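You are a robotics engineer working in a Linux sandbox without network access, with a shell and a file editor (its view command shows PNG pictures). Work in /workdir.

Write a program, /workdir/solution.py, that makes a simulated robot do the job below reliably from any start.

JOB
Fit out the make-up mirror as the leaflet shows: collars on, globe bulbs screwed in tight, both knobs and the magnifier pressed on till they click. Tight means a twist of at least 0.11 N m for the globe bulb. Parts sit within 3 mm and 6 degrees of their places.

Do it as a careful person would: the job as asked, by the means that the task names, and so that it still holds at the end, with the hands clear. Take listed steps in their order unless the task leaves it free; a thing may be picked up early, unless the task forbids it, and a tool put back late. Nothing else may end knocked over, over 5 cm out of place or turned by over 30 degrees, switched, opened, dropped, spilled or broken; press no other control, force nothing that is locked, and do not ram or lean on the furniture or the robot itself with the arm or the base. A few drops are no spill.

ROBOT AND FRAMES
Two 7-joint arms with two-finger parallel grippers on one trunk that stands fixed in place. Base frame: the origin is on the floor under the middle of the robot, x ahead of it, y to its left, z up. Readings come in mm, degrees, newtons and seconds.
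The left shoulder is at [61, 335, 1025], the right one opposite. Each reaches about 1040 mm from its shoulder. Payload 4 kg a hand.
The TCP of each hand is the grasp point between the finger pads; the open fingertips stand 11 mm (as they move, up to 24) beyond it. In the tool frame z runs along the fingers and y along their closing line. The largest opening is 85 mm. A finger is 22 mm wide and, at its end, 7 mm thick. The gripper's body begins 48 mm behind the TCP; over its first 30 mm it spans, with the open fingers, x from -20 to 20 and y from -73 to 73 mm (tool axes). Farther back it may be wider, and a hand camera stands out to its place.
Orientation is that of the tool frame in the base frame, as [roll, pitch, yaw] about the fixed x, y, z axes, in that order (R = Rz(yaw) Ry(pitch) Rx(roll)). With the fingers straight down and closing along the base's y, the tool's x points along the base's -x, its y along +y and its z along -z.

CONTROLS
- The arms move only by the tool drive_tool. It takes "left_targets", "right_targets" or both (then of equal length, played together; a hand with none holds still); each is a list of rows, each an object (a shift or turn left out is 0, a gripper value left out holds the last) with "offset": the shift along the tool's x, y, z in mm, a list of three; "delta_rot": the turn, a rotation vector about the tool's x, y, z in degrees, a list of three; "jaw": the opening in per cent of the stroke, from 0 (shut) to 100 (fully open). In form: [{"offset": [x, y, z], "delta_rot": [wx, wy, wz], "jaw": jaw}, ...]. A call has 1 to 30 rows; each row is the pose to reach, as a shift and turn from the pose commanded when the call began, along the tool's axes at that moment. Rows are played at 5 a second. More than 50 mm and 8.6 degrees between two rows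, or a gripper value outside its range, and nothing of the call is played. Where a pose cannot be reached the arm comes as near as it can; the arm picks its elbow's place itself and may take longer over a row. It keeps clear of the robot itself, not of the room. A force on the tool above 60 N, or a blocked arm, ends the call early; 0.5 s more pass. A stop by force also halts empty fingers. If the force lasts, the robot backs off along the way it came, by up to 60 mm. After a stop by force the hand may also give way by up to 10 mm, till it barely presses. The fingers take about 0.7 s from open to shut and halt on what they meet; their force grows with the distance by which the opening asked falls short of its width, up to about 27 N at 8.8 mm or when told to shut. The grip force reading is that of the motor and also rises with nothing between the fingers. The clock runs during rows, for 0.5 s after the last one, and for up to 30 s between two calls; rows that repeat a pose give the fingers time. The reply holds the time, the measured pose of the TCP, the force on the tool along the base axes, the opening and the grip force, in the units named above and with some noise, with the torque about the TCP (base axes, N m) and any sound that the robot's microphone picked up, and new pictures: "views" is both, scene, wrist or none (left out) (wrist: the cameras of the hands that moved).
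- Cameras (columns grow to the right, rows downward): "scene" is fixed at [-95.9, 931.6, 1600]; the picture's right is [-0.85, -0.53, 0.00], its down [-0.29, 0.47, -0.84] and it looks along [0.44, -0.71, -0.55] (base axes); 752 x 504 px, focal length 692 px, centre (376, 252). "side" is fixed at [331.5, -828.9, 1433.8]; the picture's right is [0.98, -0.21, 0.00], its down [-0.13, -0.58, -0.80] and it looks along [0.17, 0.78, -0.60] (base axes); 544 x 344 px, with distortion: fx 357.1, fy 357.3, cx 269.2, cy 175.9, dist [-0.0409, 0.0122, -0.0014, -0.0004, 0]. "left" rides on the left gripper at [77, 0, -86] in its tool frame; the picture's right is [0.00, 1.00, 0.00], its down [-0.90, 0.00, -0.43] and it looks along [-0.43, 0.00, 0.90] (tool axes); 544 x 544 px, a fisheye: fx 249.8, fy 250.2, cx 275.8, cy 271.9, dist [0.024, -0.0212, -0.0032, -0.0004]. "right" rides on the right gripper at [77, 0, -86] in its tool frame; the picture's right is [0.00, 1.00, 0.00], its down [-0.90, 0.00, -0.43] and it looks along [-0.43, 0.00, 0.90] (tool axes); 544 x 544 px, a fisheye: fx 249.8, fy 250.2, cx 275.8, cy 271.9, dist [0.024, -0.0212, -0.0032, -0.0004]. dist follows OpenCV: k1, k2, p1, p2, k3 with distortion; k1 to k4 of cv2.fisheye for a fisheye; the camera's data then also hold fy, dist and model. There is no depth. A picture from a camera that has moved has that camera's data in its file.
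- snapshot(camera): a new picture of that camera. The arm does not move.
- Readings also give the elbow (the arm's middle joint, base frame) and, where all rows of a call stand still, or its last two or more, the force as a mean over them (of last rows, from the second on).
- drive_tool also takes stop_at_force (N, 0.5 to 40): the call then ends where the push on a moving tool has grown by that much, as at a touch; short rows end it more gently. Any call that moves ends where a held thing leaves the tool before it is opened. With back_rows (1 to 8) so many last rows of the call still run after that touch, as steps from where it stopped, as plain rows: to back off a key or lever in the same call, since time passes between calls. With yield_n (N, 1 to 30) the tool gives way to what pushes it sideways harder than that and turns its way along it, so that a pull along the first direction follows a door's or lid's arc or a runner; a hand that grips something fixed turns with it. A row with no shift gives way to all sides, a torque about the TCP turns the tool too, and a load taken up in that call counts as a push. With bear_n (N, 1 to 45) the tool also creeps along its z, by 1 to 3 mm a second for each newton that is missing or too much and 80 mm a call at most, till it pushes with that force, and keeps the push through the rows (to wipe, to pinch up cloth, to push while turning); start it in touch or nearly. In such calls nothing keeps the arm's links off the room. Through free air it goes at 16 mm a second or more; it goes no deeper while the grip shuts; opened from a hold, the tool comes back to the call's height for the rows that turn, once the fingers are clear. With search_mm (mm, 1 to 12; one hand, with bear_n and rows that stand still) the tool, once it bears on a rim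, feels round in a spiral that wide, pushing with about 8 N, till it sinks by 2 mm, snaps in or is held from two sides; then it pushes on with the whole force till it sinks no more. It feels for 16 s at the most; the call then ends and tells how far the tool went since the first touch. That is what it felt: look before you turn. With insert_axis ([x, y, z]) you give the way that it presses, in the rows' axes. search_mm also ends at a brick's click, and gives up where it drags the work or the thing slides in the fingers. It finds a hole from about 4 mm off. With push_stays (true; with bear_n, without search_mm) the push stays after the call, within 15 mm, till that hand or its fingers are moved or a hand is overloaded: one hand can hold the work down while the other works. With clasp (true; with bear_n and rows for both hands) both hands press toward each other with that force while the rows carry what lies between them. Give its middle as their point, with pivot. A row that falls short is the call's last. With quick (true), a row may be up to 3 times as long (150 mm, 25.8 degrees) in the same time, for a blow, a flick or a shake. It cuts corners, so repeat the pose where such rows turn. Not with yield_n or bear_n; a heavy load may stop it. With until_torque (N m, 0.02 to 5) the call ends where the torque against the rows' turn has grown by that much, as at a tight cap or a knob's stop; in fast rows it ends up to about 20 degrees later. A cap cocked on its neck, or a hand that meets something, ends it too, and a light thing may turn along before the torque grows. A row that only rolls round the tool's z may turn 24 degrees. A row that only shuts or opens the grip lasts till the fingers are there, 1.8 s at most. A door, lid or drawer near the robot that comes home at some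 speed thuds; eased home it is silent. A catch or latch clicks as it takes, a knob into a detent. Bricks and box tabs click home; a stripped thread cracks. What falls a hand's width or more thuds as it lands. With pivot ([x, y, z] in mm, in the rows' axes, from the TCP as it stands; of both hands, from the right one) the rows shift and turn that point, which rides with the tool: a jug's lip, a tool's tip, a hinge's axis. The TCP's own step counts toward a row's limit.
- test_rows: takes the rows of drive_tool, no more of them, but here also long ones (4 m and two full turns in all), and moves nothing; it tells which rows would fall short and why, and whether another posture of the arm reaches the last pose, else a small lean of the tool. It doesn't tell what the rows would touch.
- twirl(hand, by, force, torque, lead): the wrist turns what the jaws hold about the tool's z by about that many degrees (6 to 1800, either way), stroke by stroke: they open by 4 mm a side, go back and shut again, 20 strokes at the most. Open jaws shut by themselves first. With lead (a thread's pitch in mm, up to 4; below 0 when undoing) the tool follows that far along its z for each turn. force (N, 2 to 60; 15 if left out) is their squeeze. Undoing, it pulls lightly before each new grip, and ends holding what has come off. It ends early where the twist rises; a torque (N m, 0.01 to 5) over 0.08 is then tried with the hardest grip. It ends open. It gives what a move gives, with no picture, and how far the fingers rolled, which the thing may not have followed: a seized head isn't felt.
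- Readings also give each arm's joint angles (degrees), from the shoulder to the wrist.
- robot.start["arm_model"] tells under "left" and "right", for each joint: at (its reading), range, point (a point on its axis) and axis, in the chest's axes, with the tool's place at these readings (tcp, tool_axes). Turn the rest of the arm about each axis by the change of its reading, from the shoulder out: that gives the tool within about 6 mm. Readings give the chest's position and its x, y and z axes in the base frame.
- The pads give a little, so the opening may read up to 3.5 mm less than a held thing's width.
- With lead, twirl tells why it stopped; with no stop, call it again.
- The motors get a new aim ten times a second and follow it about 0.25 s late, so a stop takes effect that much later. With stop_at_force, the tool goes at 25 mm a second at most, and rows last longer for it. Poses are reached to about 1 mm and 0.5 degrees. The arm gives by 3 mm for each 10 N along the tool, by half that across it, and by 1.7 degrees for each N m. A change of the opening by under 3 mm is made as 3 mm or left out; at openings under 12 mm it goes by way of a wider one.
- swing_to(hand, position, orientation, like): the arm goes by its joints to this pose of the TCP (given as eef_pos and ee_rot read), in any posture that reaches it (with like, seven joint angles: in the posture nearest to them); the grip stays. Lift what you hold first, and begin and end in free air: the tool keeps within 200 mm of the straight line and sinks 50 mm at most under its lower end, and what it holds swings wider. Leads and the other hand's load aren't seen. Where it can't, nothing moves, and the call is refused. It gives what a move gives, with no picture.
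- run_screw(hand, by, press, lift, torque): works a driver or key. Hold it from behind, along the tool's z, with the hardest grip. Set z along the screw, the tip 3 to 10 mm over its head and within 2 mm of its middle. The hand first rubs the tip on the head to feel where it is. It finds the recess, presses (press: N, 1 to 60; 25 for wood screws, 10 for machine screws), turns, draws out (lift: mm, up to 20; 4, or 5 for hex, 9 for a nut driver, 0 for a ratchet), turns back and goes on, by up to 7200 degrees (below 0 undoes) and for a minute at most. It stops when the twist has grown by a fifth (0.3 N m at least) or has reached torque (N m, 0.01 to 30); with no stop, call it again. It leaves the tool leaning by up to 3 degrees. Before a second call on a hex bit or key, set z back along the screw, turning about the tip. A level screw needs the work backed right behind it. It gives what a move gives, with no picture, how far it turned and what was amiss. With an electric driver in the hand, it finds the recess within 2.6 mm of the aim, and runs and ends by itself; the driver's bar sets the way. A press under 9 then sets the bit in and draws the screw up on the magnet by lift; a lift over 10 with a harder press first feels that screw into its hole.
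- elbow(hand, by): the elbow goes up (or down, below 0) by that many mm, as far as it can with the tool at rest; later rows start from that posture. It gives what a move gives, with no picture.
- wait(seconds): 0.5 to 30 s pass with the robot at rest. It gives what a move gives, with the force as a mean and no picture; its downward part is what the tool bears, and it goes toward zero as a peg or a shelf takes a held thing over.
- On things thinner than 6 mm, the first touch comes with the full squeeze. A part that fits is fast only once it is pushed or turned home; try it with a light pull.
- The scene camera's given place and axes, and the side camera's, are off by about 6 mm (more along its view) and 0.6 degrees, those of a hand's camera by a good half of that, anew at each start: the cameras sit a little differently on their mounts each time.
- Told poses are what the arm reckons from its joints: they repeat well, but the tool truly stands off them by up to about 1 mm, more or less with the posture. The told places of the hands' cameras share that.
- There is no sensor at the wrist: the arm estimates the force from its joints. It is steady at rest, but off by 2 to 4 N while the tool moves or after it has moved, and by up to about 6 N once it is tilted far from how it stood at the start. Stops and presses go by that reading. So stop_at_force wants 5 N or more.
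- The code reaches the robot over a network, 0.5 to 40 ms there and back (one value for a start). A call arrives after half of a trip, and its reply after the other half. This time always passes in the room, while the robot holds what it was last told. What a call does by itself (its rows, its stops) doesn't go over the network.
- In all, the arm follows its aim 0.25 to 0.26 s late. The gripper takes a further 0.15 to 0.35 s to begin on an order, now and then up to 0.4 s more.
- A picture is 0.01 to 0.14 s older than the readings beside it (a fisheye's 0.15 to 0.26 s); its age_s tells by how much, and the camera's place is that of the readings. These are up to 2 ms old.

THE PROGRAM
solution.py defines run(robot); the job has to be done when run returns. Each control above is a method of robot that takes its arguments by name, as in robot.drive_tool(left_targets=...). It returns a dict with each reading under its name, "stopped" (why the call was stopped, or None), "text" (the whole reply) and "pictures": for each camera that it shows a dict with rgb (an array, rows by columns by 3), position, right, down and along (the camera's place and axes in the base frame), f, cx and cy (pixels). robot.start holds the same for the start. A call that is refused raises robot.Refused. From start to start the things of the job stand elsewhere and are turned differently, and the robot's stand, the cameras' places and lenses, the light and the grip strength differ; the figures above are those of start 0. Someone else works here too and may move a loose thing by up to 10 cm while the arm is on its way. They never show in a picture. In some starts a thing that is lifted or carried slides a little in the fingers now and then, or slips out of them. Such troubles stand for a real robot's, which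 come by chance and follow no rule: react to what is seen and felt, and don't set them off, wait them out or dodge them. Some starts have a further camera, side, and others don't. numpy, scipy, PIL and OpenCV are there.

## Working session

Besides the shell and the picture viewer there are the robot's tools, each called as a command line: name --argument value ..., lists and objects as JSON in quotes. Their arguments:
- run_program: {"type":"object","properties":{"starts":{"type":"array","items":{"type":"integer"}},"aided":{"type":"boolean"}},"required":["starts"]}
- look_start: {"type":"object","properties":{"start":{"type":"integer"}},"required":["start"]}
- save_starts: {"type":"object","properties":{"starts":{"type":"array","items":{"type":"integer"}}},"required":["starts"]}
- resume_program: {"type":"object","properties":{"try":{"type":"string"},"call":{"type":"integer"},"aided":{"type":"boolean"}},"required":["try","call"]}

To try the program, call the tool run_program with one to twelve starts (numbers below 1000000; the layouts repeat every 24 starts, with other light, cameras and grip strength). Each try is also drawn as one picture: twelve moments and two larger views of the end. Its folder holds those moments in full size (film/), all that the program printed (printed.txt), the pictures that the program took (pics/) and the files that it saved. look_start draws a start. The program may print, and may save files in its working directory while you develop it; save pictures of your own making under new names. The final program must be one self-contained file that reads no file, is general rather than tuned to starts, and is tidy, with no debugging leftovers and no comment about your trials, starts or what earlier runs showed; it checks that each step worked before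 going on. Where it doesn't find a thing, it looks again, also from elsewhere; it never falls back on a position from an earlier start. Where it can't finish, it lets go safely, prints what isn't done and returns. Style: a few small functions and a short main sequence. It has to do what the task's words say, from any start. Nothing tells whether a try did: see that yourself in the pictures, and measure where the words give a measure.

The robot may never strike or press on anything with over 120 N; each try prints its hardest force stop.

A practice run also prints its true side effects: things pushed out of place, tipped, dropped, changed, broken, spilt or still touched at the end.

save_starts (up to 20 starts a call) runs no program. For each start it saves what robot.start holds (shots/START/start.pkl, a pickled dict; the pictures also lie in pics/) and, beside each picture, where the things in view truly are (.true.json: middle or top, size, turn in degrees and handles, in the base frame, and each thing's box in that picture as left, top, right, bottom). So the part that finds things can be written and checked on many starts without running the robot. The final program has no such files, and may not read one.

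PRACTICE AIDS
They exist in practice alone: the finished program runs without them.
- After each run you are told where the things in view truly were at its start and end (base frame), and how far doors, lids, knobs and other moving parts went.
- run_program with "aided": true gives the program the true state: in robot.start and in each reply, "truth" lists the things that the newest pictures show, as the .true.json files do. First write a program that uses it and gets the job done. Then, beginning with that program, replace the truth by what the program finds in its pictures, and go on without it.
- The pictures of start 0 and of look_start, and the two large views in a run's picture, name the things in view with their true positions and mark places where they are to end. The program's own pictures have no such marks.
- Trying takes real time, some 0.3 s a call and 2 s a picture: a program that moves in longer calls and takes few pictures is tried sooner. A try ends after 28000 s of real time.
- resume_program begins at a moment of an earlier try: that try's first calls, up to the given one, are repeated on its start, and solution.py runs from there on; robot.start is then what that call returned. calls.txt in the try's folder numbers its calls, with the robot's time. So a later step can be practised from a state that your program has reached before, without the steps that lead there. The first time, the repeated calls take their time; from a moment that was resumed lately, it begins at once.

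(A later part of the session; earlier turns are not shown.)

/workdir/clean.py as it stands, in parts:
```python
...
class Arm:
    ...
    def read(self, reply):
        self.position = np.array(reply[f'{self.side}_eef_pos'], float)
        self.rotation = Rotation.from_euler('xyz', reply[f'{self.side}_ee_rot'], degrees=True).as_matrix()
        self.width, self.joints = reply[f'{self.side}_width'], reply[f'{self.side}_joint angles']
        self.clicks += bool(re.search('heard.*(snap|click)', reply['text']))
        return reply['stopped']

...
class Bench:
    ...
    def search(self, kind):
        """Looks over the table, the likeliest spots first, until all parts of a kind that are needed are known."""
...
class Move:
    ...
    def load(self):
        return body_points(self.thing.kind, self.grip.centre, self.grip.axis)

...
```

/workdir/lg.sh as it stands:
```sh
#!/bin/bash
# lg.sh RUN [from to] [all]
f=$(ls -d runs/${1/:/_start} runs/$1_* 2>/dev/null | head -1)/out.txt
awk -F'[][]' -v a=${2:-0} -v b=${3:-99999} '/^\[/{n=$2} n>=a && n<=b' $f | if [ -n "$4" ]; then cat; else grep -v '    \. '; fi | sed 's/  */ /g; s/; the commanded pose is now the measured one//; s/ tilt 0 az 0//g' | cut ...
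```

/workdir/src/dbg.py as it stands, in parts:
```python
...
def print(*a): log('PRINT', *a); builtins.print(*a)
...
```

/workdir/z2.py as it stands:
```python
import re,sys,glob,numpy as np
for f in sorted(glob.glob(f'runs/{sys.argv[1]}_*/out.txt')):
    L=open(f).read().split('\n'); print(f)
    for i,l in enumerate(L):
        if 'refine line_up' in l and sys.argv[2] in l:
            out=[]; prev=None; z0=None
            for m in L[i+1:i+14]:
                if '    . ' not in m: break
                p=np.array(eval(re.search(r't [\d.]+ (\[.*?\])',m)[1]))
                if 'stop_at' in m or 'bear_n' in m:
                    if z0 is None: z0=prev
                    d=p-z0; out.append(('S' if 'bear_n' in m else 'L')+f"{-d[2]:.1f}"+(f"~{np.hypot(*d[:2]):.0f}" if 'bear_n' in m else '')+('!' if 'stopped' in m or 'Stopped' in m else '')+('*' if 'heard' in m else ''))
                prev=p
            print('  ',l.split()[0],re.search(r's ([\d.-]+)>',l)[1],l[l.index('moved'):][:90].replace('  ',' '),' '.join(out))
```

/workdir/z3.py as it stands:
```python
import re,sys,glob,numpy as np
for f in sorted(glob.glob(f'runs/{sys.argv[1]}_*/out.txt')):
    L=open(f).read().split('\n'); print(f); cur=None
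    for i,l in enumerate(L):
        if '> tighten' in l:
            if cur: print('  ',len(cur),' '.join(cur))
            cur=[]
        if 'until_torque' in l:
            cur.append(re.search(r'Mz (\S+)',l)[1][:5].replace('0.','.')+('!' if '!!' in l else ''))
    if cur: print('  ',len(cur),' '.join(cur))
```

View /workdir/v/a.png

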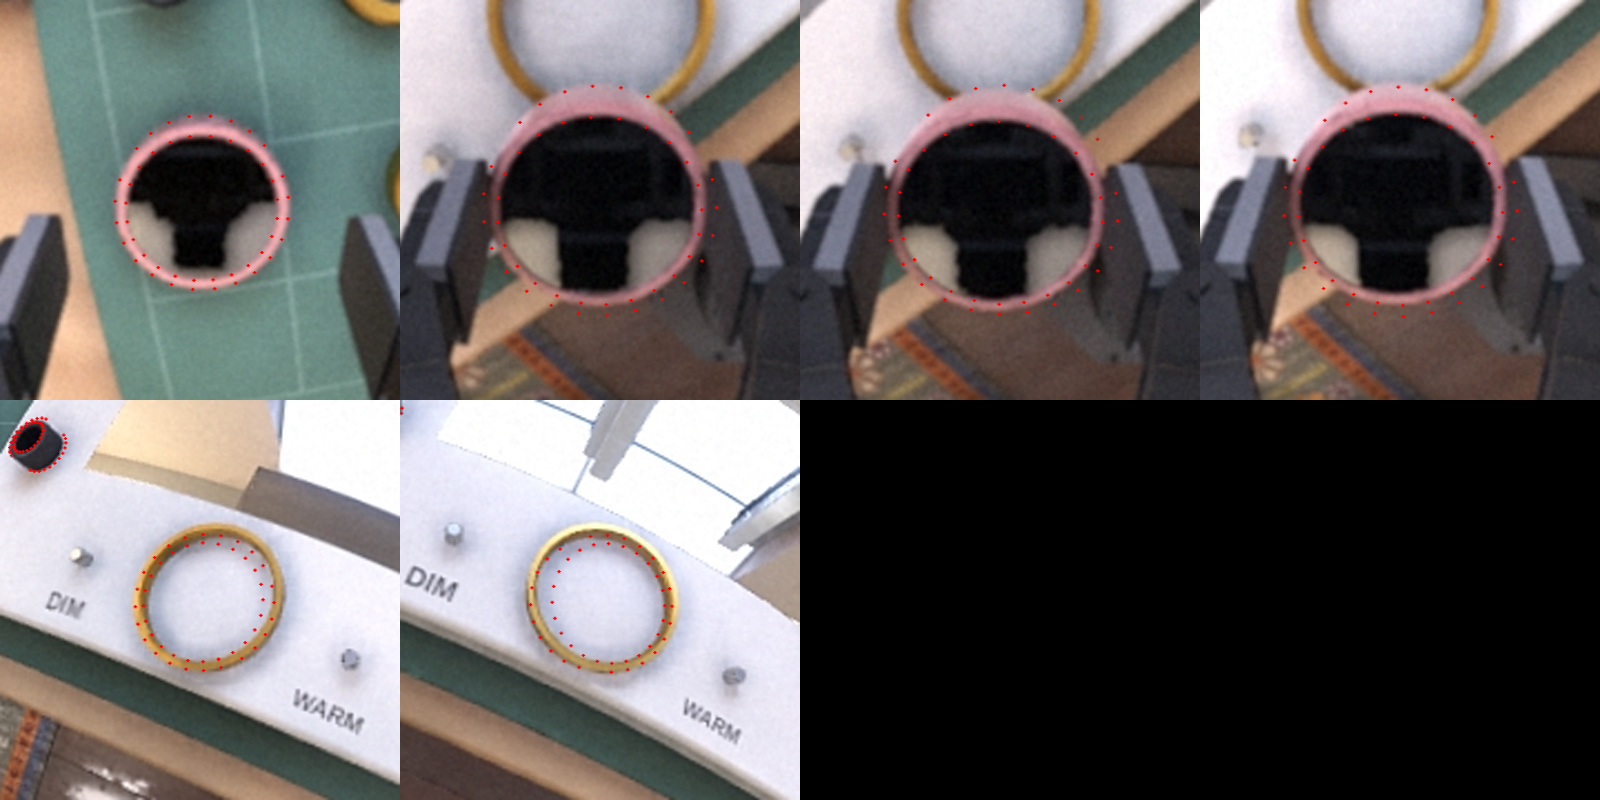

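```bash
cd /workdir; cat > z4.py <<'E'
import re,sys,glob,numpy as np
P=r'<bulb \[(.*?)\] tilt (\d+) az (-?\d+)'
for f in sorted(glob.glob(f'runs/{sys.argv[1]}_*/out.txt')):
    L=open(f).read().split('\n'); print(f)
    for i,l in enumerate(L):
        if '> set_down' in l and 'bulb' in l:
            m=re.findall(P,l)
            if not m: continue
            c=np.array(m[-1][0].split(),float); g=re.search(r'grip tilt (\S+) w (\d+)',l).groups()
            low=[x for x in L[i:i+12] if 'stop_at_force' in x][:1]; z=[float(re.search(r't [\d.]+ \[.*?, .*?, (.*?)\]',x)[1]) for x in L[i+1:i+12] if '    . ' in x and 'stop_at' in x][:1]
            want=float(re.search(r'\)\) \(\[(.*?)\]',l)[1].split()[2])
            for x in L[i+1:]:
                k=re.match(r'\s+'+P,x)
                if k and np.linalg.norm(np.array(k[1].split(),float)-c)<110 and not x.rstrip().endswith('s 0.00>'):
                    d=np.array(k[1].split(),float)-c; print('  ',l.split()[0],g,c,m[-1][2],'dz',np.round(z[0]-want,1),'!!' in low[0],'->',d.round(0),k[3]); break
E
python z4.py 017; W=200 ./lg.sh 017:34 322 345; W=200 ./lg.sh 017:34 770 806 all | cut -c1-220
```

```text
runs/017_start25/out.txt
runs/017_start27/out.txt
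   [398] ('78', '62') [ 732.8 -560.5  820.7] 45 dz -1.8 False -> [10. 95.  4.] 175
   [423] ('-65', '40') [ 832.8 -561.   820.7] 90 dz -1.6 False -> [-94.  -7.  -1.] 40
   [564] ('-65', '40') [ 832.5 -561.5  820.7] 90 dz -1.6 False -> [-94.  -7.  -2.] 40
   [732] ('90', '62') [ 732.2 -560.2  820.7] 45 dz -0.6 False -> [-8.  8. -2.] 53
runs/017_start31/out.txt
   [380] ('90', '13') [ 735.6 -460.4  820.7] 45 dz -1.1 False -> [-29.  95.   4.] -146
   [403] ('-65', '40') [ 835.6 -460.5  820.7] 90 dz -1.8 False -> [33. -7. -1.] 73
   [686] ('75', '40') [ 734.7 -461.   820.7] 45 dz -0.3 False -> [ 1. -0. -1.] 43
runs/017_start32/out.txt
   [430] ('-78', '62') [ 636.9 -510.1  820.7] -0 dz -0.3 False -> [-7. 32. -1.] 26
runs/017_start33/out.txt
   [399] ('90', '13') [ 634.6 -411.2  820.7] -0 dz -1.7 False -> [-3. -5.  3.] -5
runs/017_start34/out.txt
   [453] ('95', '40') [ 636.7 -560.4  820.7] -0 dz -1.4 False -> [ 2. 13. -1.] 7
   [477] ('90', '13') [ 736.7 -560.1  820.7] 45 dz -1.7 False -> [-98.  13.  -1.] 7
   [501] ('-70', '40') [ 786.  -369.9  825.7] 90 dz -1.5 False -> [ 0.  1. -2.] 90
   [640] ('-65', '40') [ 786.2 -369.9  825.7] 90 dz -1.0 False -> [-0. -1. -1.] 92
   [807] ('65', '40') [ 695.1 -501.2  819.3] -30 dz -0.6 False -> [-56. -46.  -0.] 6
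   [873] ('80', '40') [ 787.1 -371.   825.7] 90 dz -1.3 False -> [ 8. -1. -2.] 87
runs/017_start44/out.txt
   [398] ('90', '40') [ 733.3 -560.   820.7] 45 dz -0.1 False -> [-27.  99.  -1.] -101
   [421] ('85', '40') [ 783.7 -510.4  820.7] 90 dz -1.3 False -> [-77.  50.  -1.] -102
runs/017_start45/out.txt
   [384] ('80', '40') [ 737.1 -559.9  820.7] 45 dz -0.9 False -> [84. -2. -2.] 103
   [408] ('78', '62') [ 837.1 -559.6  820.7] 90 dz -0.2 False -> [-16.  -2.  -2.] 103
   [432] ('90', '62') [ 836.5 -369.6  825.7] 90 dz -0.5 False -> [-89. -12.  28.] 0
   [585] ('78', '62') [ 836.5 -369.8  825.7] 90 dz -0.6 False -> [-90. -13.  27.] 0
[323] < scan pic 49 
 <collar [564.6 199.9 811.2] s 0.68>
[323] > pick (<collar [564.6 199.9 811.2] s 0.68>, left, <grip tilt 25 w 36 c 0.4>, R(lean 25 to -20 yaw -20), R(lean 25 to -40 yaw -40))
[328] refine pick pic [51] <collar [564.4 199.7 811.2] s 0.63> moved [-0.2 -0.2 0. ] 0.0 truth-seen [ 0.6 0.3 -0.2] tilt 0
[332] TROUBLE the left hand met something
[332] > recover collar(-55, -118)
[332] > free_hands
[770] < scan pic 96 
 <bulb [ 638.6 -547.3 819.4] tilt 78 az 5 s 0.60> 
 <bulb [ 738.8 -559.9 818.5] tilt 77 az 48 s 0.56> 
 <bulb [ 695.1 -501.2 819.3] tilt 74 az -30 s 0.52>
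[770] > pick (<bulb [ 695.1 -501.2 819.3] tilt 74 az -30 s 0.52>, right, <grip tilt 65 w 40 c 2.1>, R(lean 13 to 106 yaw -26), R(lean 65 to 30 yaw 30))
[771] . drive r 1 t 1207.3 [572.2, -531.5, 939.4] w 52.4 F [ 0.1 -0.3 0.1] Mz 0.08 q [-37 30 -22 91 14 46 -3]
[772] . drive r 5 t 1209.7 [695.6, -503.8, 939.4] w 52.4 F [ 0. -1.3 -0.7] Mz 0.0 q [-22 67 -12 14 0 106 -10]
[773] . drive r 3 t 1210.8 [695.5, -504.5, 878.1] w 52.4 F [ 0.3 -2.5 0.1] Mz 0.11 q [-23 66 -12 27 0 94 -9]
[774] . drive r 1 t 1211.5 [695.6, -504.4, 878.1] w 52.4 F [ 0.1 -2.5 0.3] Mz 0.1 q [-23 66 -12 27 0 94 -9]
[775] refine pick pic [98] <bulb [ 694. -500.8 819.3] tilt 74 az -30 s 0.60> moved [-1.1 0.4 0. ] 0.0 truth-seen [-0. 1.1 1. ] tilt 77
[776] . drive r 2 t 1212.6 [696.1, -504.0, 857.1] w 52.4 F [-0.4 -2.5 0.5] Mz -0.02 q [-23 68 -12 28 0 92 -9]
[777] . drive r 20 {'stop_at_force': 10} t 1217.1 [696.4, -503.7, 831.9] w 52.4 F [-0.3 -0.8 -0.3] Mz 0.16 q [-23 69 -12 31 0 89 -9]
[778] . drive r 1 t 1218.4 [696.4, -503.6, 831.9] w 38.4 F [-0.4 -0.6 0. ] Mz 0.14 q [-23 69 -12 31 0 89 -9]
[779] . drive r 3 t 1219.6 [696.4, -504.5, 911.4] w 38.4 F [ 0.4 -1. -1.3] Mz 0.01 q [-22 67 -12 18 0 102 -10]
[780] . drive r 14 t 1223.4 [568.5, 9.2, 910.3] w 38.0 F [-1.2 -0.1 0.7] Mz -0.22 q [ 19 43 -24 128 -15 -57 20]
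[781] . drive r 1 t 1224.2 [568.9, 9.0, 910.2] w 38.0 F [-1.2 0.1 0.7] Mz -0.24 q [ 19 43 -24 128 -15 -57 20]
[782] register [99] [677.3 -81.1 -0.3] moved [ 1.8 -0.7 -0.4] n 4 
[782] refine line_up pic [99] <bulb [579. 13.9 903.8] tilt 4 az -33 s 0.27> moved [-0.4 -1.2 -0.8] 4.1 truth-seen [-0.4 -1.3 0.2] tilt 8
[783] . drive r 3 t 1225.7 [612.7, 30.7, 909.6] w 38.0 F [-0.4 0.9 0. ] Mz -0.3 q [ 19 45 -23 119 -15 -50 22]
[784] . drive r 2 t 1226.6 [613.2, 31.6, 903.6] w 38.0 F [-0.6 0.2 0.2] Mz -0.2 q [ 19 46 -23 119 -15 -50 22]
[785] . drive r 2 t 1227.5 [611.8, 31.4, 902.2] w 38.0 F [-0.2 1.4 0.5] Mz -0.28 q [ 20 46 -22 119 -15 -50 22]
[786] . drive r 20 {'stop_at_force': 6} t 1230.5 [611.9, 31.7, 899.2] w 38.0 F [-0.4 2. 2.5] Mz -0.24 q [ 20 46 -22 119 -15 -51 22] !! stopped in row 12 (right hand): the force on the tool changed by 
[787] . drive r 10 {'bear_n': 9, 'search_mm': 5} t 1247.6 [609.3, 37.1, 894.4] w 38.0 F [-4.6 -4.4 8.7] Mz -0.29 q [ 21 48 -21 120 -14 -54 20] !! the right tool went since the first touch: [-3.1, 5.1,
[788] . drive r 2 t 1248.5 [609.3, 39.4, 918.5] w 38.0 F [-1.1 1.4 0.3] Mz -0.32 q [ 21 44 -22 119 -15 -50 21]
[789] . drive r 2 t 1249.5 [608.7, 38.0, 924.3] w 38.0 F [-0.6 0. 0.3] Mz -0.25 q [ 21 43 -21 119 -16 -50 21]
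[790] . drive r 3 t 1250.6 [571.6, 8.3, 924.2] w 38.0 F [-0.1 0.2 0.8] Mz -0.19 q [ 20 40 -22 128 -15 -54 19]
[791] . drive r 1 t 1251.3 [571.7, 8.4, 924.3] w 38.0 F [0. 0.3 0.6] Mz -0.21 q [ 20 40 -22 128 -15 -54 19]
[792] register [100] [677.3 -81.3 -0.4] moved [-0. -0.2 -0.1] n 3 
[792] refine line_up pic [100] <bulb [581.8 13.7 917.4] tilt 11 az 89 s 0.36> moved [-0.4 -0.7 -1.3] 10.6 truth-seen [-0.8 1.5 0.4] tilt 9
[793] . drive r 3 t 1252.8 [612.8, 31.3, 924.2] w 38.0 F [-0.4 -0.3 0.9] Mz -0.03 q [ 20 42 -21 119 -15 -47 20]
[794] . drive r 2 t 1253.8 [611.5, 30.4, 902.4] w 38.0 F [-1.8 0.3 0.6] Mz -0.2 q [ 21 45 -20 119 -14 -50 20]
[795] . drive r 20 {'stop_at_force': 6} t 1256.6 [612.4, 30.9, 899.1] w 38.0 F [-0.8 1.4 3. ] Mz -0.28 q [ 21 46 -20 119 -14 -50 20] !! stopped in row 11 (right hand): the force on the tool changed by
[796] . drive r 10 {'bear_n': 9, 'search_mm': 5} t 1273.7 [612.6, 38.4, 894.5] w 38.0 F [-7.9 0.9 8.4] Mz -0.38 q [ 22 48 -20 119 -12 -53 18] !! the right tool went since the first touch: [-0.1, 6.8, 
[797] . drive r 2 t 1274.7 [616.5, 35.1, 919.7] w 38.0 F [-0.6 0.5 -0.6] Mz -0.23 q [ 21 44 -20 119 -14 -49 18]
[798] . drive r 2 t 1275.6 [612.2, 39.2, 925.1] w 38.0 F [-1.1 0.6 -0.2] Mz -0.29 q [ 22 43 -20 119 -15 -48 18]
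[799] . drive r 3 t 1276.8 [571.0, 8.0, 924.7] w 38.0 F [-1.4 1.7 0.6] Mz -0.49 q [ 21 40 -20 128 -14 -54 17]
[800] . drive r 1 t 1277.5 [571.0, 8.1, 924.4] w 38.0 F [-1.4 1.7 0.4] Mz -0.49 q [ 21 40 -20 128 -14 -54 17]
[801] register [101] [677.6 -81.2 -0.3] moved [0.3 0.1 0. ] n 3 
[801] refine line_up pic [101] <bulb [581.3 13.2 917.9] tilt 4 az 157 s 0.35> moved [-0.2 -1. -0.9] 4.3 truth-seen [-2.2 -0.8 0.1] tilt 11
[802] . drive r 3 t 1279.0 [613.3, 31.3, 924.8] w 38.0 F [-0.7 0. 0.6] Mz -0.19 q [ 22 42 -19 119 -15 -46 19]
[803] . drive r 2 t 1280.0 [612.4, 30.9, 902.2] w 38.0 F [0.4 0.4 1.4] Mz -0.11 q [ 22 45 -19 119 -13 -50 19]
[804] . drive r 20 {'stop_at_force': 6} t 1283.5 [613.3, 31.5, 898.9] w 38.0 F [-0.9 0. 1.1] Mz -0.07 q [ 22 46 -18 119 -13 -51 18] !! stopped in row 15 (right hand): the force on the tool changed by 
[805] . drive r 10 {'bear_n': 9, 'search_mm': 5} t 1295.6 [620.9, 16.8, 883.3] w 38.0 F [-0.9 0.6 2.2] Mz -0.3 q [ 21 48 -17 120 -11 -53 18] !! the right tool went since the first touch: [7.5, -15.2, 
[806] . drive r 2 t 1296.5 [621.7, 16.4, 912.5] w 38.0 F [-0.5 0.4 -0.7] Mz -0.29 q [ 21 43 -17 119 -12 -48 19]
[806] TROUBLE the bulb did not go in
[806] > recover bulb(-55, 118)
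[806] > free_hands
```

```bash
cd /workdir; python z2.py 017 bulb | sed 's/moved.*truth-seen/ /' | cut -c1-100; python z3.py 017 | grep -v '^   13 '
```

```text
runs/017_start25/out.txt
runs/017_start27/out.txt
   [451] 0.24   [-4.8 -5.7 -1.2] tilt 3 L9.6 L9.8!
   [620] 0.35   [-0.6 0.2 -0.2] tilt 2 L9.5! L9.5!
   [760] 0.42   [-0.4 0.5 -0.5] tilt 2 L10.0 L10.1!
   [873] 0.29   [ 0.  0. -0.3] tilt 0 L10.9 L10.9!
   [991] 0.28   [1.3 0.2 0.7] tilt 1 L10.9! L10.9!
   [1108] 0.30   [ 0.3 -0.5 0.5] tilt 0 L10.7 L10.7!
runs/017_start31/out.txt
   [431] 0.33   [-9.8 -2.5 -1.5] tilt 2 L9.2! L9.3!
   [561] 0.29   [-2.  1. -0.5] tilt 4 L8.8! L9.0!
   [714] 0.37   [-2. -0.1 -0. ] tilt 2 L10.5! L10.6!
   [827] 0.22   [-0.9 -0. -0.6] tilt 0 L9.4! L9.4!
   [941] 0.25   [-0.8 1.4 -0.7] tilt 0 L11.0! L11.0!
   [1050] 0.26   [ 0.2 0.4 -0.2] tilt 0 L10.3 L10.3!
runs/017_start32/out.txt
   [459] 0.08   [-2.3 -3.4 -1. ] tilt 2 L10.1 L10.1!
   [573] 0.28   [-1.2 2.4 0.4] tilt 3 L10.7 L10.7!
   [689] 0.23   [-0.6 0.7 -1.5] tilt 2 L9.7 L9.7!
   [805] 0.26   [-0.4 1.7 0.2] tilt 1 L10.0 L10.0!
   [917] 0.22   [0.1 0.7 0.1] tilt 1 L9.4! L9.4!
   [1031] 0.29   [1.5 1.2 0.1] tilt 1 L10.4! L10.4!
runs/017_start33/out.txt
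   [427] 0.28   [-8.6 -5.1 -1.2] tilt 4 L9.4 L9.5!
   [543] 0.28   [2.5 3.9 1.6] tilt 2 L9.1! L9.4!
   [659] 0.31   [-0.6 0.8 -0.9] tilt 1 L9.8! L9.8!
   [795] 0.22   [-2.4 0.7 -0.5] tilt 2 L9.6! L9.6!
   [907] 0.29   [-1.1 1.1 -0.7] tilt 0 L10.0! L10.0!
   [1018] 0.32   [-0.5 0.6 -0.2] tilt 0 L10.2! L10.2!
runs/017_start34/out.txt
   [529] 0.25   [-9.6 -1.6 -1.3] tilt 2 L9.4! L9.4!
   [668] 0.26   [-2.2 1.9 -0.5] tilt 2 L10.1 L10.1!
   [782] 0.27   [-0.4 -1.3 0.2] tilt 8 L3.0! S7.8~6
   [792] 0.36   [-0.8 1.5 0.4] tilt 9 L3.3! S7.9~8
   [801] 0.35   [-2.2 -0.8 0.1] tilt 11 L3.3! S18.9~16!
   [902] 0.37   [-2.1 0.1 0.2] tilt 2 L9.6 L9.6!
   [1016] 0.19   [-2.3 1. -0.8] tilt 4 L9.8 L9.9!
   [1129] 0.23   [-1.7 2. -0. ] tilt 1 L9.4! L9.4!
   [1239] 0.30   [-0.7 0.6 0.6] tilt 0 L11.5 L11.5!
runs/017_start44/out.txt
   [449] 0.27   [-6.4 -5.  1.5] tilt 1 L10.8! L13.1!
   [562] 0.20   [-0.1 -1.1 1.3] tilt 3 L11.7! L11.8!
   [677] 0.25   [-4.2 -3.8 -0.6] tilt 3 L10.6! L10.6!
   [792] 0.35   [-0.5 -0.9 -0. ] tilt 3 L7.8! S11.5~1 L11.5!
   [909] 0.25   [-0.3 1.2 0.1] tilt 1 L11.2! L11.2!
   [1022] 0.26   [ 0.1 -0. -0.5] tilt 0 L9.8 L9.8!
runs/017_start45/out.txt
   [458] 0.28   [-1.5 -6.2 -1.7] tilt 3 L9.0 L8.9!
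   [613] 0.29   [-5.6 -5.5 -1.5] tilt 2 L7.0! S9.7~2! L9.8!
   [734] 0.36   [-1.2 -1.1 -0.2] tilt 4 L9.7 L9.7!
   [847] 0.23   [-0.2 0.6 -0.5] tilt 2 L9.8! L9.8!
   [958] 0.24   [ 0.5 0.5 -0.4] tilt 1 L9.7 L9.7!
   [1070] 0.28   [-0.1 1.  0.7] tilt 0 L11.1 L11.1!
runs/017_start25/out.txt
runs/017_start27/out.txt
   14 -.31 -.13 -.19 -.2 -.14 -.24 -.26 -.08 -.17 -.13 -.08 -.07! -.01! -.14!
   14 .0 -.05 .03 -.08 -.18 -.01 -.08 -.06 -.17 -.1 -.08 -.11! -.19! -.03!
   14 -.05 -.06 .05 -.13 -.14 -.04 -.03 -.17 -.06 -.23 -.22 -.19! -.21! -.3!
runs/017_start31/out.txt
   16 .46! .72! .46! .52! .44 .54 .24! .2! .26! .53 .16! .41! .31 .65! -.09! .04!
   14 .17 .12! .3 .35 .21 .33 .29 .29 .02 .15 .27 .15! -.24! -.06!
   14 -.16 -.08 -.17 -.05 -.12 .06 .01 -.07 -.22 -.27 .13 -.06! -.02! .05!
runs/017_start32/out.txt
runs/017_start33/out.txt
runs/017_start34/out.txt
runs/017_start44/out.txt
   14 -.22 -.42 -.36 -.11 -.31 -.07 -.15! -.14 -.43 -.48 -.3 -.31! -.48! -.31!
runs/017_start45/out.txt
   16 .0! .21 .02! .07! .19 .22 -.09! .4 .28 .36 .11! .19! .17 -.4! -.3! -.74!
   14 .17 .11 .21 .07 -.06 .15 .13! .09 .08 .18 .09 -.17! -.2! -.2!
```

```bash
cd /workdir; cat > z4.py <<'E'
import re,sys,glob,numpy as np,pickle
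P=r'<bulb \[(.*?)\] tilt (\d+) az (-?\d+)'
for f in sorted(glob.glob(f'runs/{sys.argv[1]}_*/out.txt')):
    L=open(f).read().split('\n'); print(f); G=pickle.load(open(f[:-7]+'log.pkl','rb'))
    for i,l in enumerate(L):
        if '> set_down' in l and 'bulb' in l:
            m=re.findall(P,l)
            if not m: continue
            n=int(l[1:l.index(']')])
            c=np.array(m[-1][0].split(),float); g=re.search(r'grip tilt (\S+) w (\d+)',l).groups(); az=np.radians(float(m[-1][2])); c=c-11.7*np.array([np.cos(az),np.sin(az),.23])
            out=[]
            for x in [x for x in G if x['n']>n][:14]:
                d=min([np.array(t['centre'])-c for t in x['truth'] if 'bulb' in t['name']] or [c*9],key=np.linalg.norm).round().astype(int)
                if np.linalg.norm(d)<120 and (not out or (abs(out[-1][1]-d)>1).any()): out.append((x['n']-n,d))
            print('  ',n,g,c.round(),m[-1][2],*[f'+{a}:{d}' for a,d in out[:4]])
E
python z4.py 017
```

```text
runs/017_start25/out.txt
runs/017_start27/out.txt
   398 ('78', '62') [ 725. -569.  818.] 45 +12:[ 5 -7 -1]
   423 ('-65', '40') [ 833. -573.  818.] 90 +12:[-1 -1 -2] +28:[-103   -3   -1] +152:[ 64 -37  -1]
   564 ('-65', '40') [ 832. -573.  818.] 90 +11:[ 64 -37  -1]
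   732 ('90', '62') [ 724. -568.  818.] 45 +12:[-8  6 -1]
runs/017_start31/out.txt
   380 ('90', '13') [ 727. -469.  818.] 45 +12:[-9  5 -2]
   403 ('-65', '40') [ 836. -472.  818.] 90 +12:[27 -6 -1]
   686 ('75', '40') [ 726. -469.  818.] 45 +12:[-1  1 -1]
runs/017_start32/out.txt
   430 ('-78', '62') [ 625. -510.  818.] -0 +12:[-6 28 -2]
runs/017_start33/out.txt
   399 ('90', '13') [ 623. -411.  818.] -0 +12:[-2 -4 -1]
runs/017_start34/out.txt
   453 ('95', '40') [ 625. -560.  818.] -0 +12:[ 1 13 -1]
   477 ('90', '13') [ 728. -568.  818.] 45 +12:[ 1  1 -2]
   501 ('-70', '40') [ 786. -382.  823.] 90 +12:[-1  2 -2] +151:[ 0  0 -1]
   640 ('-65', '40') [ 786. -382.  823.] 90 +12:[ 0  0 -1]
   807 ('65', '40') [ 685. -495.  817.] -30 +13:[-2 -4  0] +78:[-59 -52   0]
   873 ('80', '40') [ 787. -383.  823.] 90 +12:[ 7  0 -1]
runs/017_start44/out.txt
   398 ('90', '40') [ 725. -568.  818.] 45 +12:[ 1 -2 -1]
   421 ('85', '40') [ 784. -522.  818.] 90 +12:[ 5 -2 -2]
runs/017_start45/out.txt
   384 ('80', '40') [ 729. -568.  818.] 45 +12:[ 1 -1 -2]
   408 ('78', '62') [ 837. -571.  818.] 90 +12:[-15  -2  -1]
   432 ('90', '62') [ 836. -381.  823.] 90 +11:[ 6 -1 -1] +26:[-90   0  18] +165:[ 0  0 -1] +181:[-90   0  18]
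   585 ('78', '62') [ 836. -382.  823.] 90 +12:[ 0  0 -1] +28:[-90   0  18]
```

```bash
cd /workdir; W=120 ./lg.sh 017:25 117 2000 | grep -E '^ <magnifier \[62' | sort | uniq -c | sort -k7 | awk '{print $5,$6,$7,$8,$9,$10,$11,$12}' | tr '\n' ';' | cut -c1-2500; echo; W=150 ./lg.sh 017:25 117 215 | grep -v -E '<(collar|knob|bulb)'
```

```text
835.1] tilt 10 az -110 s 0.44> ;834.6] tilt 10 az -150 s 0.46> ;835.9] tilt 10 az 150 s 0.45> ;835.9] tilt 14 az -105 s 0.46> ;835.7] tilt 14 az -110 s 0.46> ;835.6] tilt 14 az -114 s 0.45> ;835.4] tilt 14 az -114 s 0.46> ;835.8] tilt 14 az -114 s 0.46> ;835.9] tilt 14 az -115 s 0.45> ;834.8] tilt 14 az -115 s 0.46> ;835.2] tilt 14 az -118 s 0.48> ;835.9] tilt 15 az -110 s 0.45> ;835.2] tilt 15 az -110 s 0.46> ;835.7] tilt 15 az -114 s 0.45> ;835.4] tilt 15 az -116 s 0.46> ;836.6] tilt 15 az -118 s 0.44> ;835.3] tilt 15 az -118 s 0.47> ;835.5] tilt 15 az 167 s 0.46> ;835.8] tilt 16 az -109 s 0.48> ;835.7] tilt 16 az -112 s 0.45> ;835.4] tilt 16 az -121 s 0.47> ;835.8] tilt 16 az -127 s 0.43> ;837.1] tilt 17 az -112 s 0.47> ;835.1] tilt 17 az -121 s 0.46> ;835.1] tilt 19 az -165 s 0.46> ;835.7] tilt 20 az -122 s 0.45> ;835.5] tilt 20 az -145 s 0.45> ;834.8] tilt 22 az -137 s 0.46> ;836.8] tilt 7 az -132 s 0.45> ;834.6] tilt 8 az -129 s 0.45> ;835.3] tilt 8 az -131 s 0.46> ;834.6] tilt 8 az -179 s 0.44> ;835. ] tilt 11 az -126 s 0.46>;836. ] tilt 13 az -123 s 0.44>;836. ] tilt 16 az -112 s 0.45>;836. ] tilt 19 az -113 s 0.45>;835. ] tilt 9 az -132 s 0.46>;

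[117] register [15, 16, 17] [725.5 -80.4 -0.2] moved [0.1 0.5 0. ] n 17 [-1. -0.7 1.6 -0.1 -0.4 -0.1]
[117] > scan [624.5 -78.7 825. ]
[128] < scan pic 18 
 <magnifier [624.3 -80.7 836. ] tilt 13 az -123 s 0.44>
[128] > scan [627.5 -80.1 843. ]
[137] < scan pic 20 
 <magnifier [625.2 -80.9 835.5] tilt 20 az -145 s 0.45>
[137] > put_on magnifier(-98, 0)
[137] > scan [625.2 -80.9 835.5]
[146] < scan pic 22 
 <magnifier [624.9 -81.5 835.5] tilt 15 az 167 s 0.46>
[146] > scan [682.7 269.2 814.8]
[157] < scan pic 24 
 <magnifier [683. 269. 814.5] s 0.59> 
[157] > scan [624.9 -81.5 835.5]
[168] < scan pic 26 
 <magnifier [624.6 -81.1 835.7] tilt 16 az -112 s 0.45>
[168] > scan [683. 269. 814.5]
[179] < scan pic 28 
 <magnifier [682.6 269.2 815.1] s 0.58> 
[179] > scan [624.6 -81.1 835.7]
[190] < scan pic 30 
 <magnifier [624.5 -81.1 835. ] tilt 11 az -126 s 0.46>
[190] > scan [682.6 269.2 815.1]
[201] < scan pic 32 
 <magnifier [682.8 269. 815. ] s 0.60> 
[201] TROUBLE no magnifier lies where it can be gripped
[201] > recover magnifier(-98, 0)
[201] > free_hands
```

```bash
cd /workdir; W=300 ./lg.sh 017:34 329 335 all;  W=160 ./lg.sh 017:34 336 400 | head -50
```

```text
[329] . drive l 2 t 459.7 [560.7, 201.0, 857.2] w 48.1 F [-1.1 0.5 -1. ] Mz -0.08 q [ 13 29 1 116 -19 11 26]
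[330] . drive l 20 {'stop_at_force': 10} t 464.2 [560.6, 201.5, 831.8] w 48.1 F [-0.1 0. 0.3] Mz 0.06 q [ 11 32 -2 117 -20 7 26]
[331] . drive l 1 t 466.1 [560.6, 201.4, 831.9] w 35.1 F [-0.6 0.1 -0.1] Mz -0.1 q [ 11 32 -2 117 -20 7 26]
[332] . drive l 3 t 467.4 [561.0, 200.8, 888.4] w 0.0 F [-0.3 1. -0.6] Mz -0.22 q [ 15 25 4 114 -17 17 23] !! stopped in row 3 (left hand): the held thing left the tool
[332] TROUBLE the left hand met something
[332] > recover collar(-55, -118)
[332] > free_hands
[333] . drive l 1 t 468.2 [560.9, 200.8, 888.1] w 0.0 F [-0.4 0.9 -0.6] Mz -0.22 q [ 15 25 4 114 -17 17 23]
[334] . drive l 1 t 469.3 [560.9, 200.8, 888.1] w 12.0 F [-0.6 1.1 -0.5] Mz -0.23 q [ 15 25 4 114 -17 17 23]
[335] . drive l 3 t 470.4 [561.2, 201.1, 933.8] w 12.0 F [ 0. 0.9 -0.5] Mz -0.18 q [ 18 21 7 110 -14 25 20]
[351] register [52, 53, 54] [675.1 -80.3 0.2] moved [0.1 0. 0. ] n 25 [-2. 4.1 2.3 -0. 0. 0.1]
[351] > scan [561. 200.8 825. ]
[360] < scan pic 55 
 <collar [569. 206.9 810.3] s 0.68>
[360] > scan [ 620.5 -198.5 839.5]
[371] < scan pic 57 
 <bulb [ 574.1 -320.5 852.5] s 0.65> 
 <bulb [ 647.6 -263.3 824.2] tilt 100 az 47 s 0.56> 
 <bulb [ 708.4 -260.7 824.2] tilt 101 az 73 s 0.55>
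[371] > put_on collar(-55, -118)
[371] > scan [569. 206.9 810.3]
[382] < scan pic 59 
 <collar [569. 207. 810.7] s 0.68>
[382] > pick (<collar [569. 207. 810.7] s 0.68>, left, <grip tilt 25 w 36 c 0.4>, R(lean 25 to -10 yaw -10), R(lean 25 to -40 yaw -40))
[387] refine pick pic [61] <collar [568.8 206.6 810.7] s 0.66> moved [-0.2 -0.3 0. ] 0.0 truth-seen [0.2 0.4 0.3] tilt 0
[394] register [62] [674.6 -79.7 0.1] moved [-0.5 0.6 -0.1] n 4 
[394] refine line_up pic [62] <collar [ 586.6 -168.2 868.5] tilt 8 az -34 s 0.34> moved [0. 0.2 0.2] 7.8 truth-seen [ 0.4 -0.8 0.5] tilt 0
[400] > inspect left collar(-55, -118)
```

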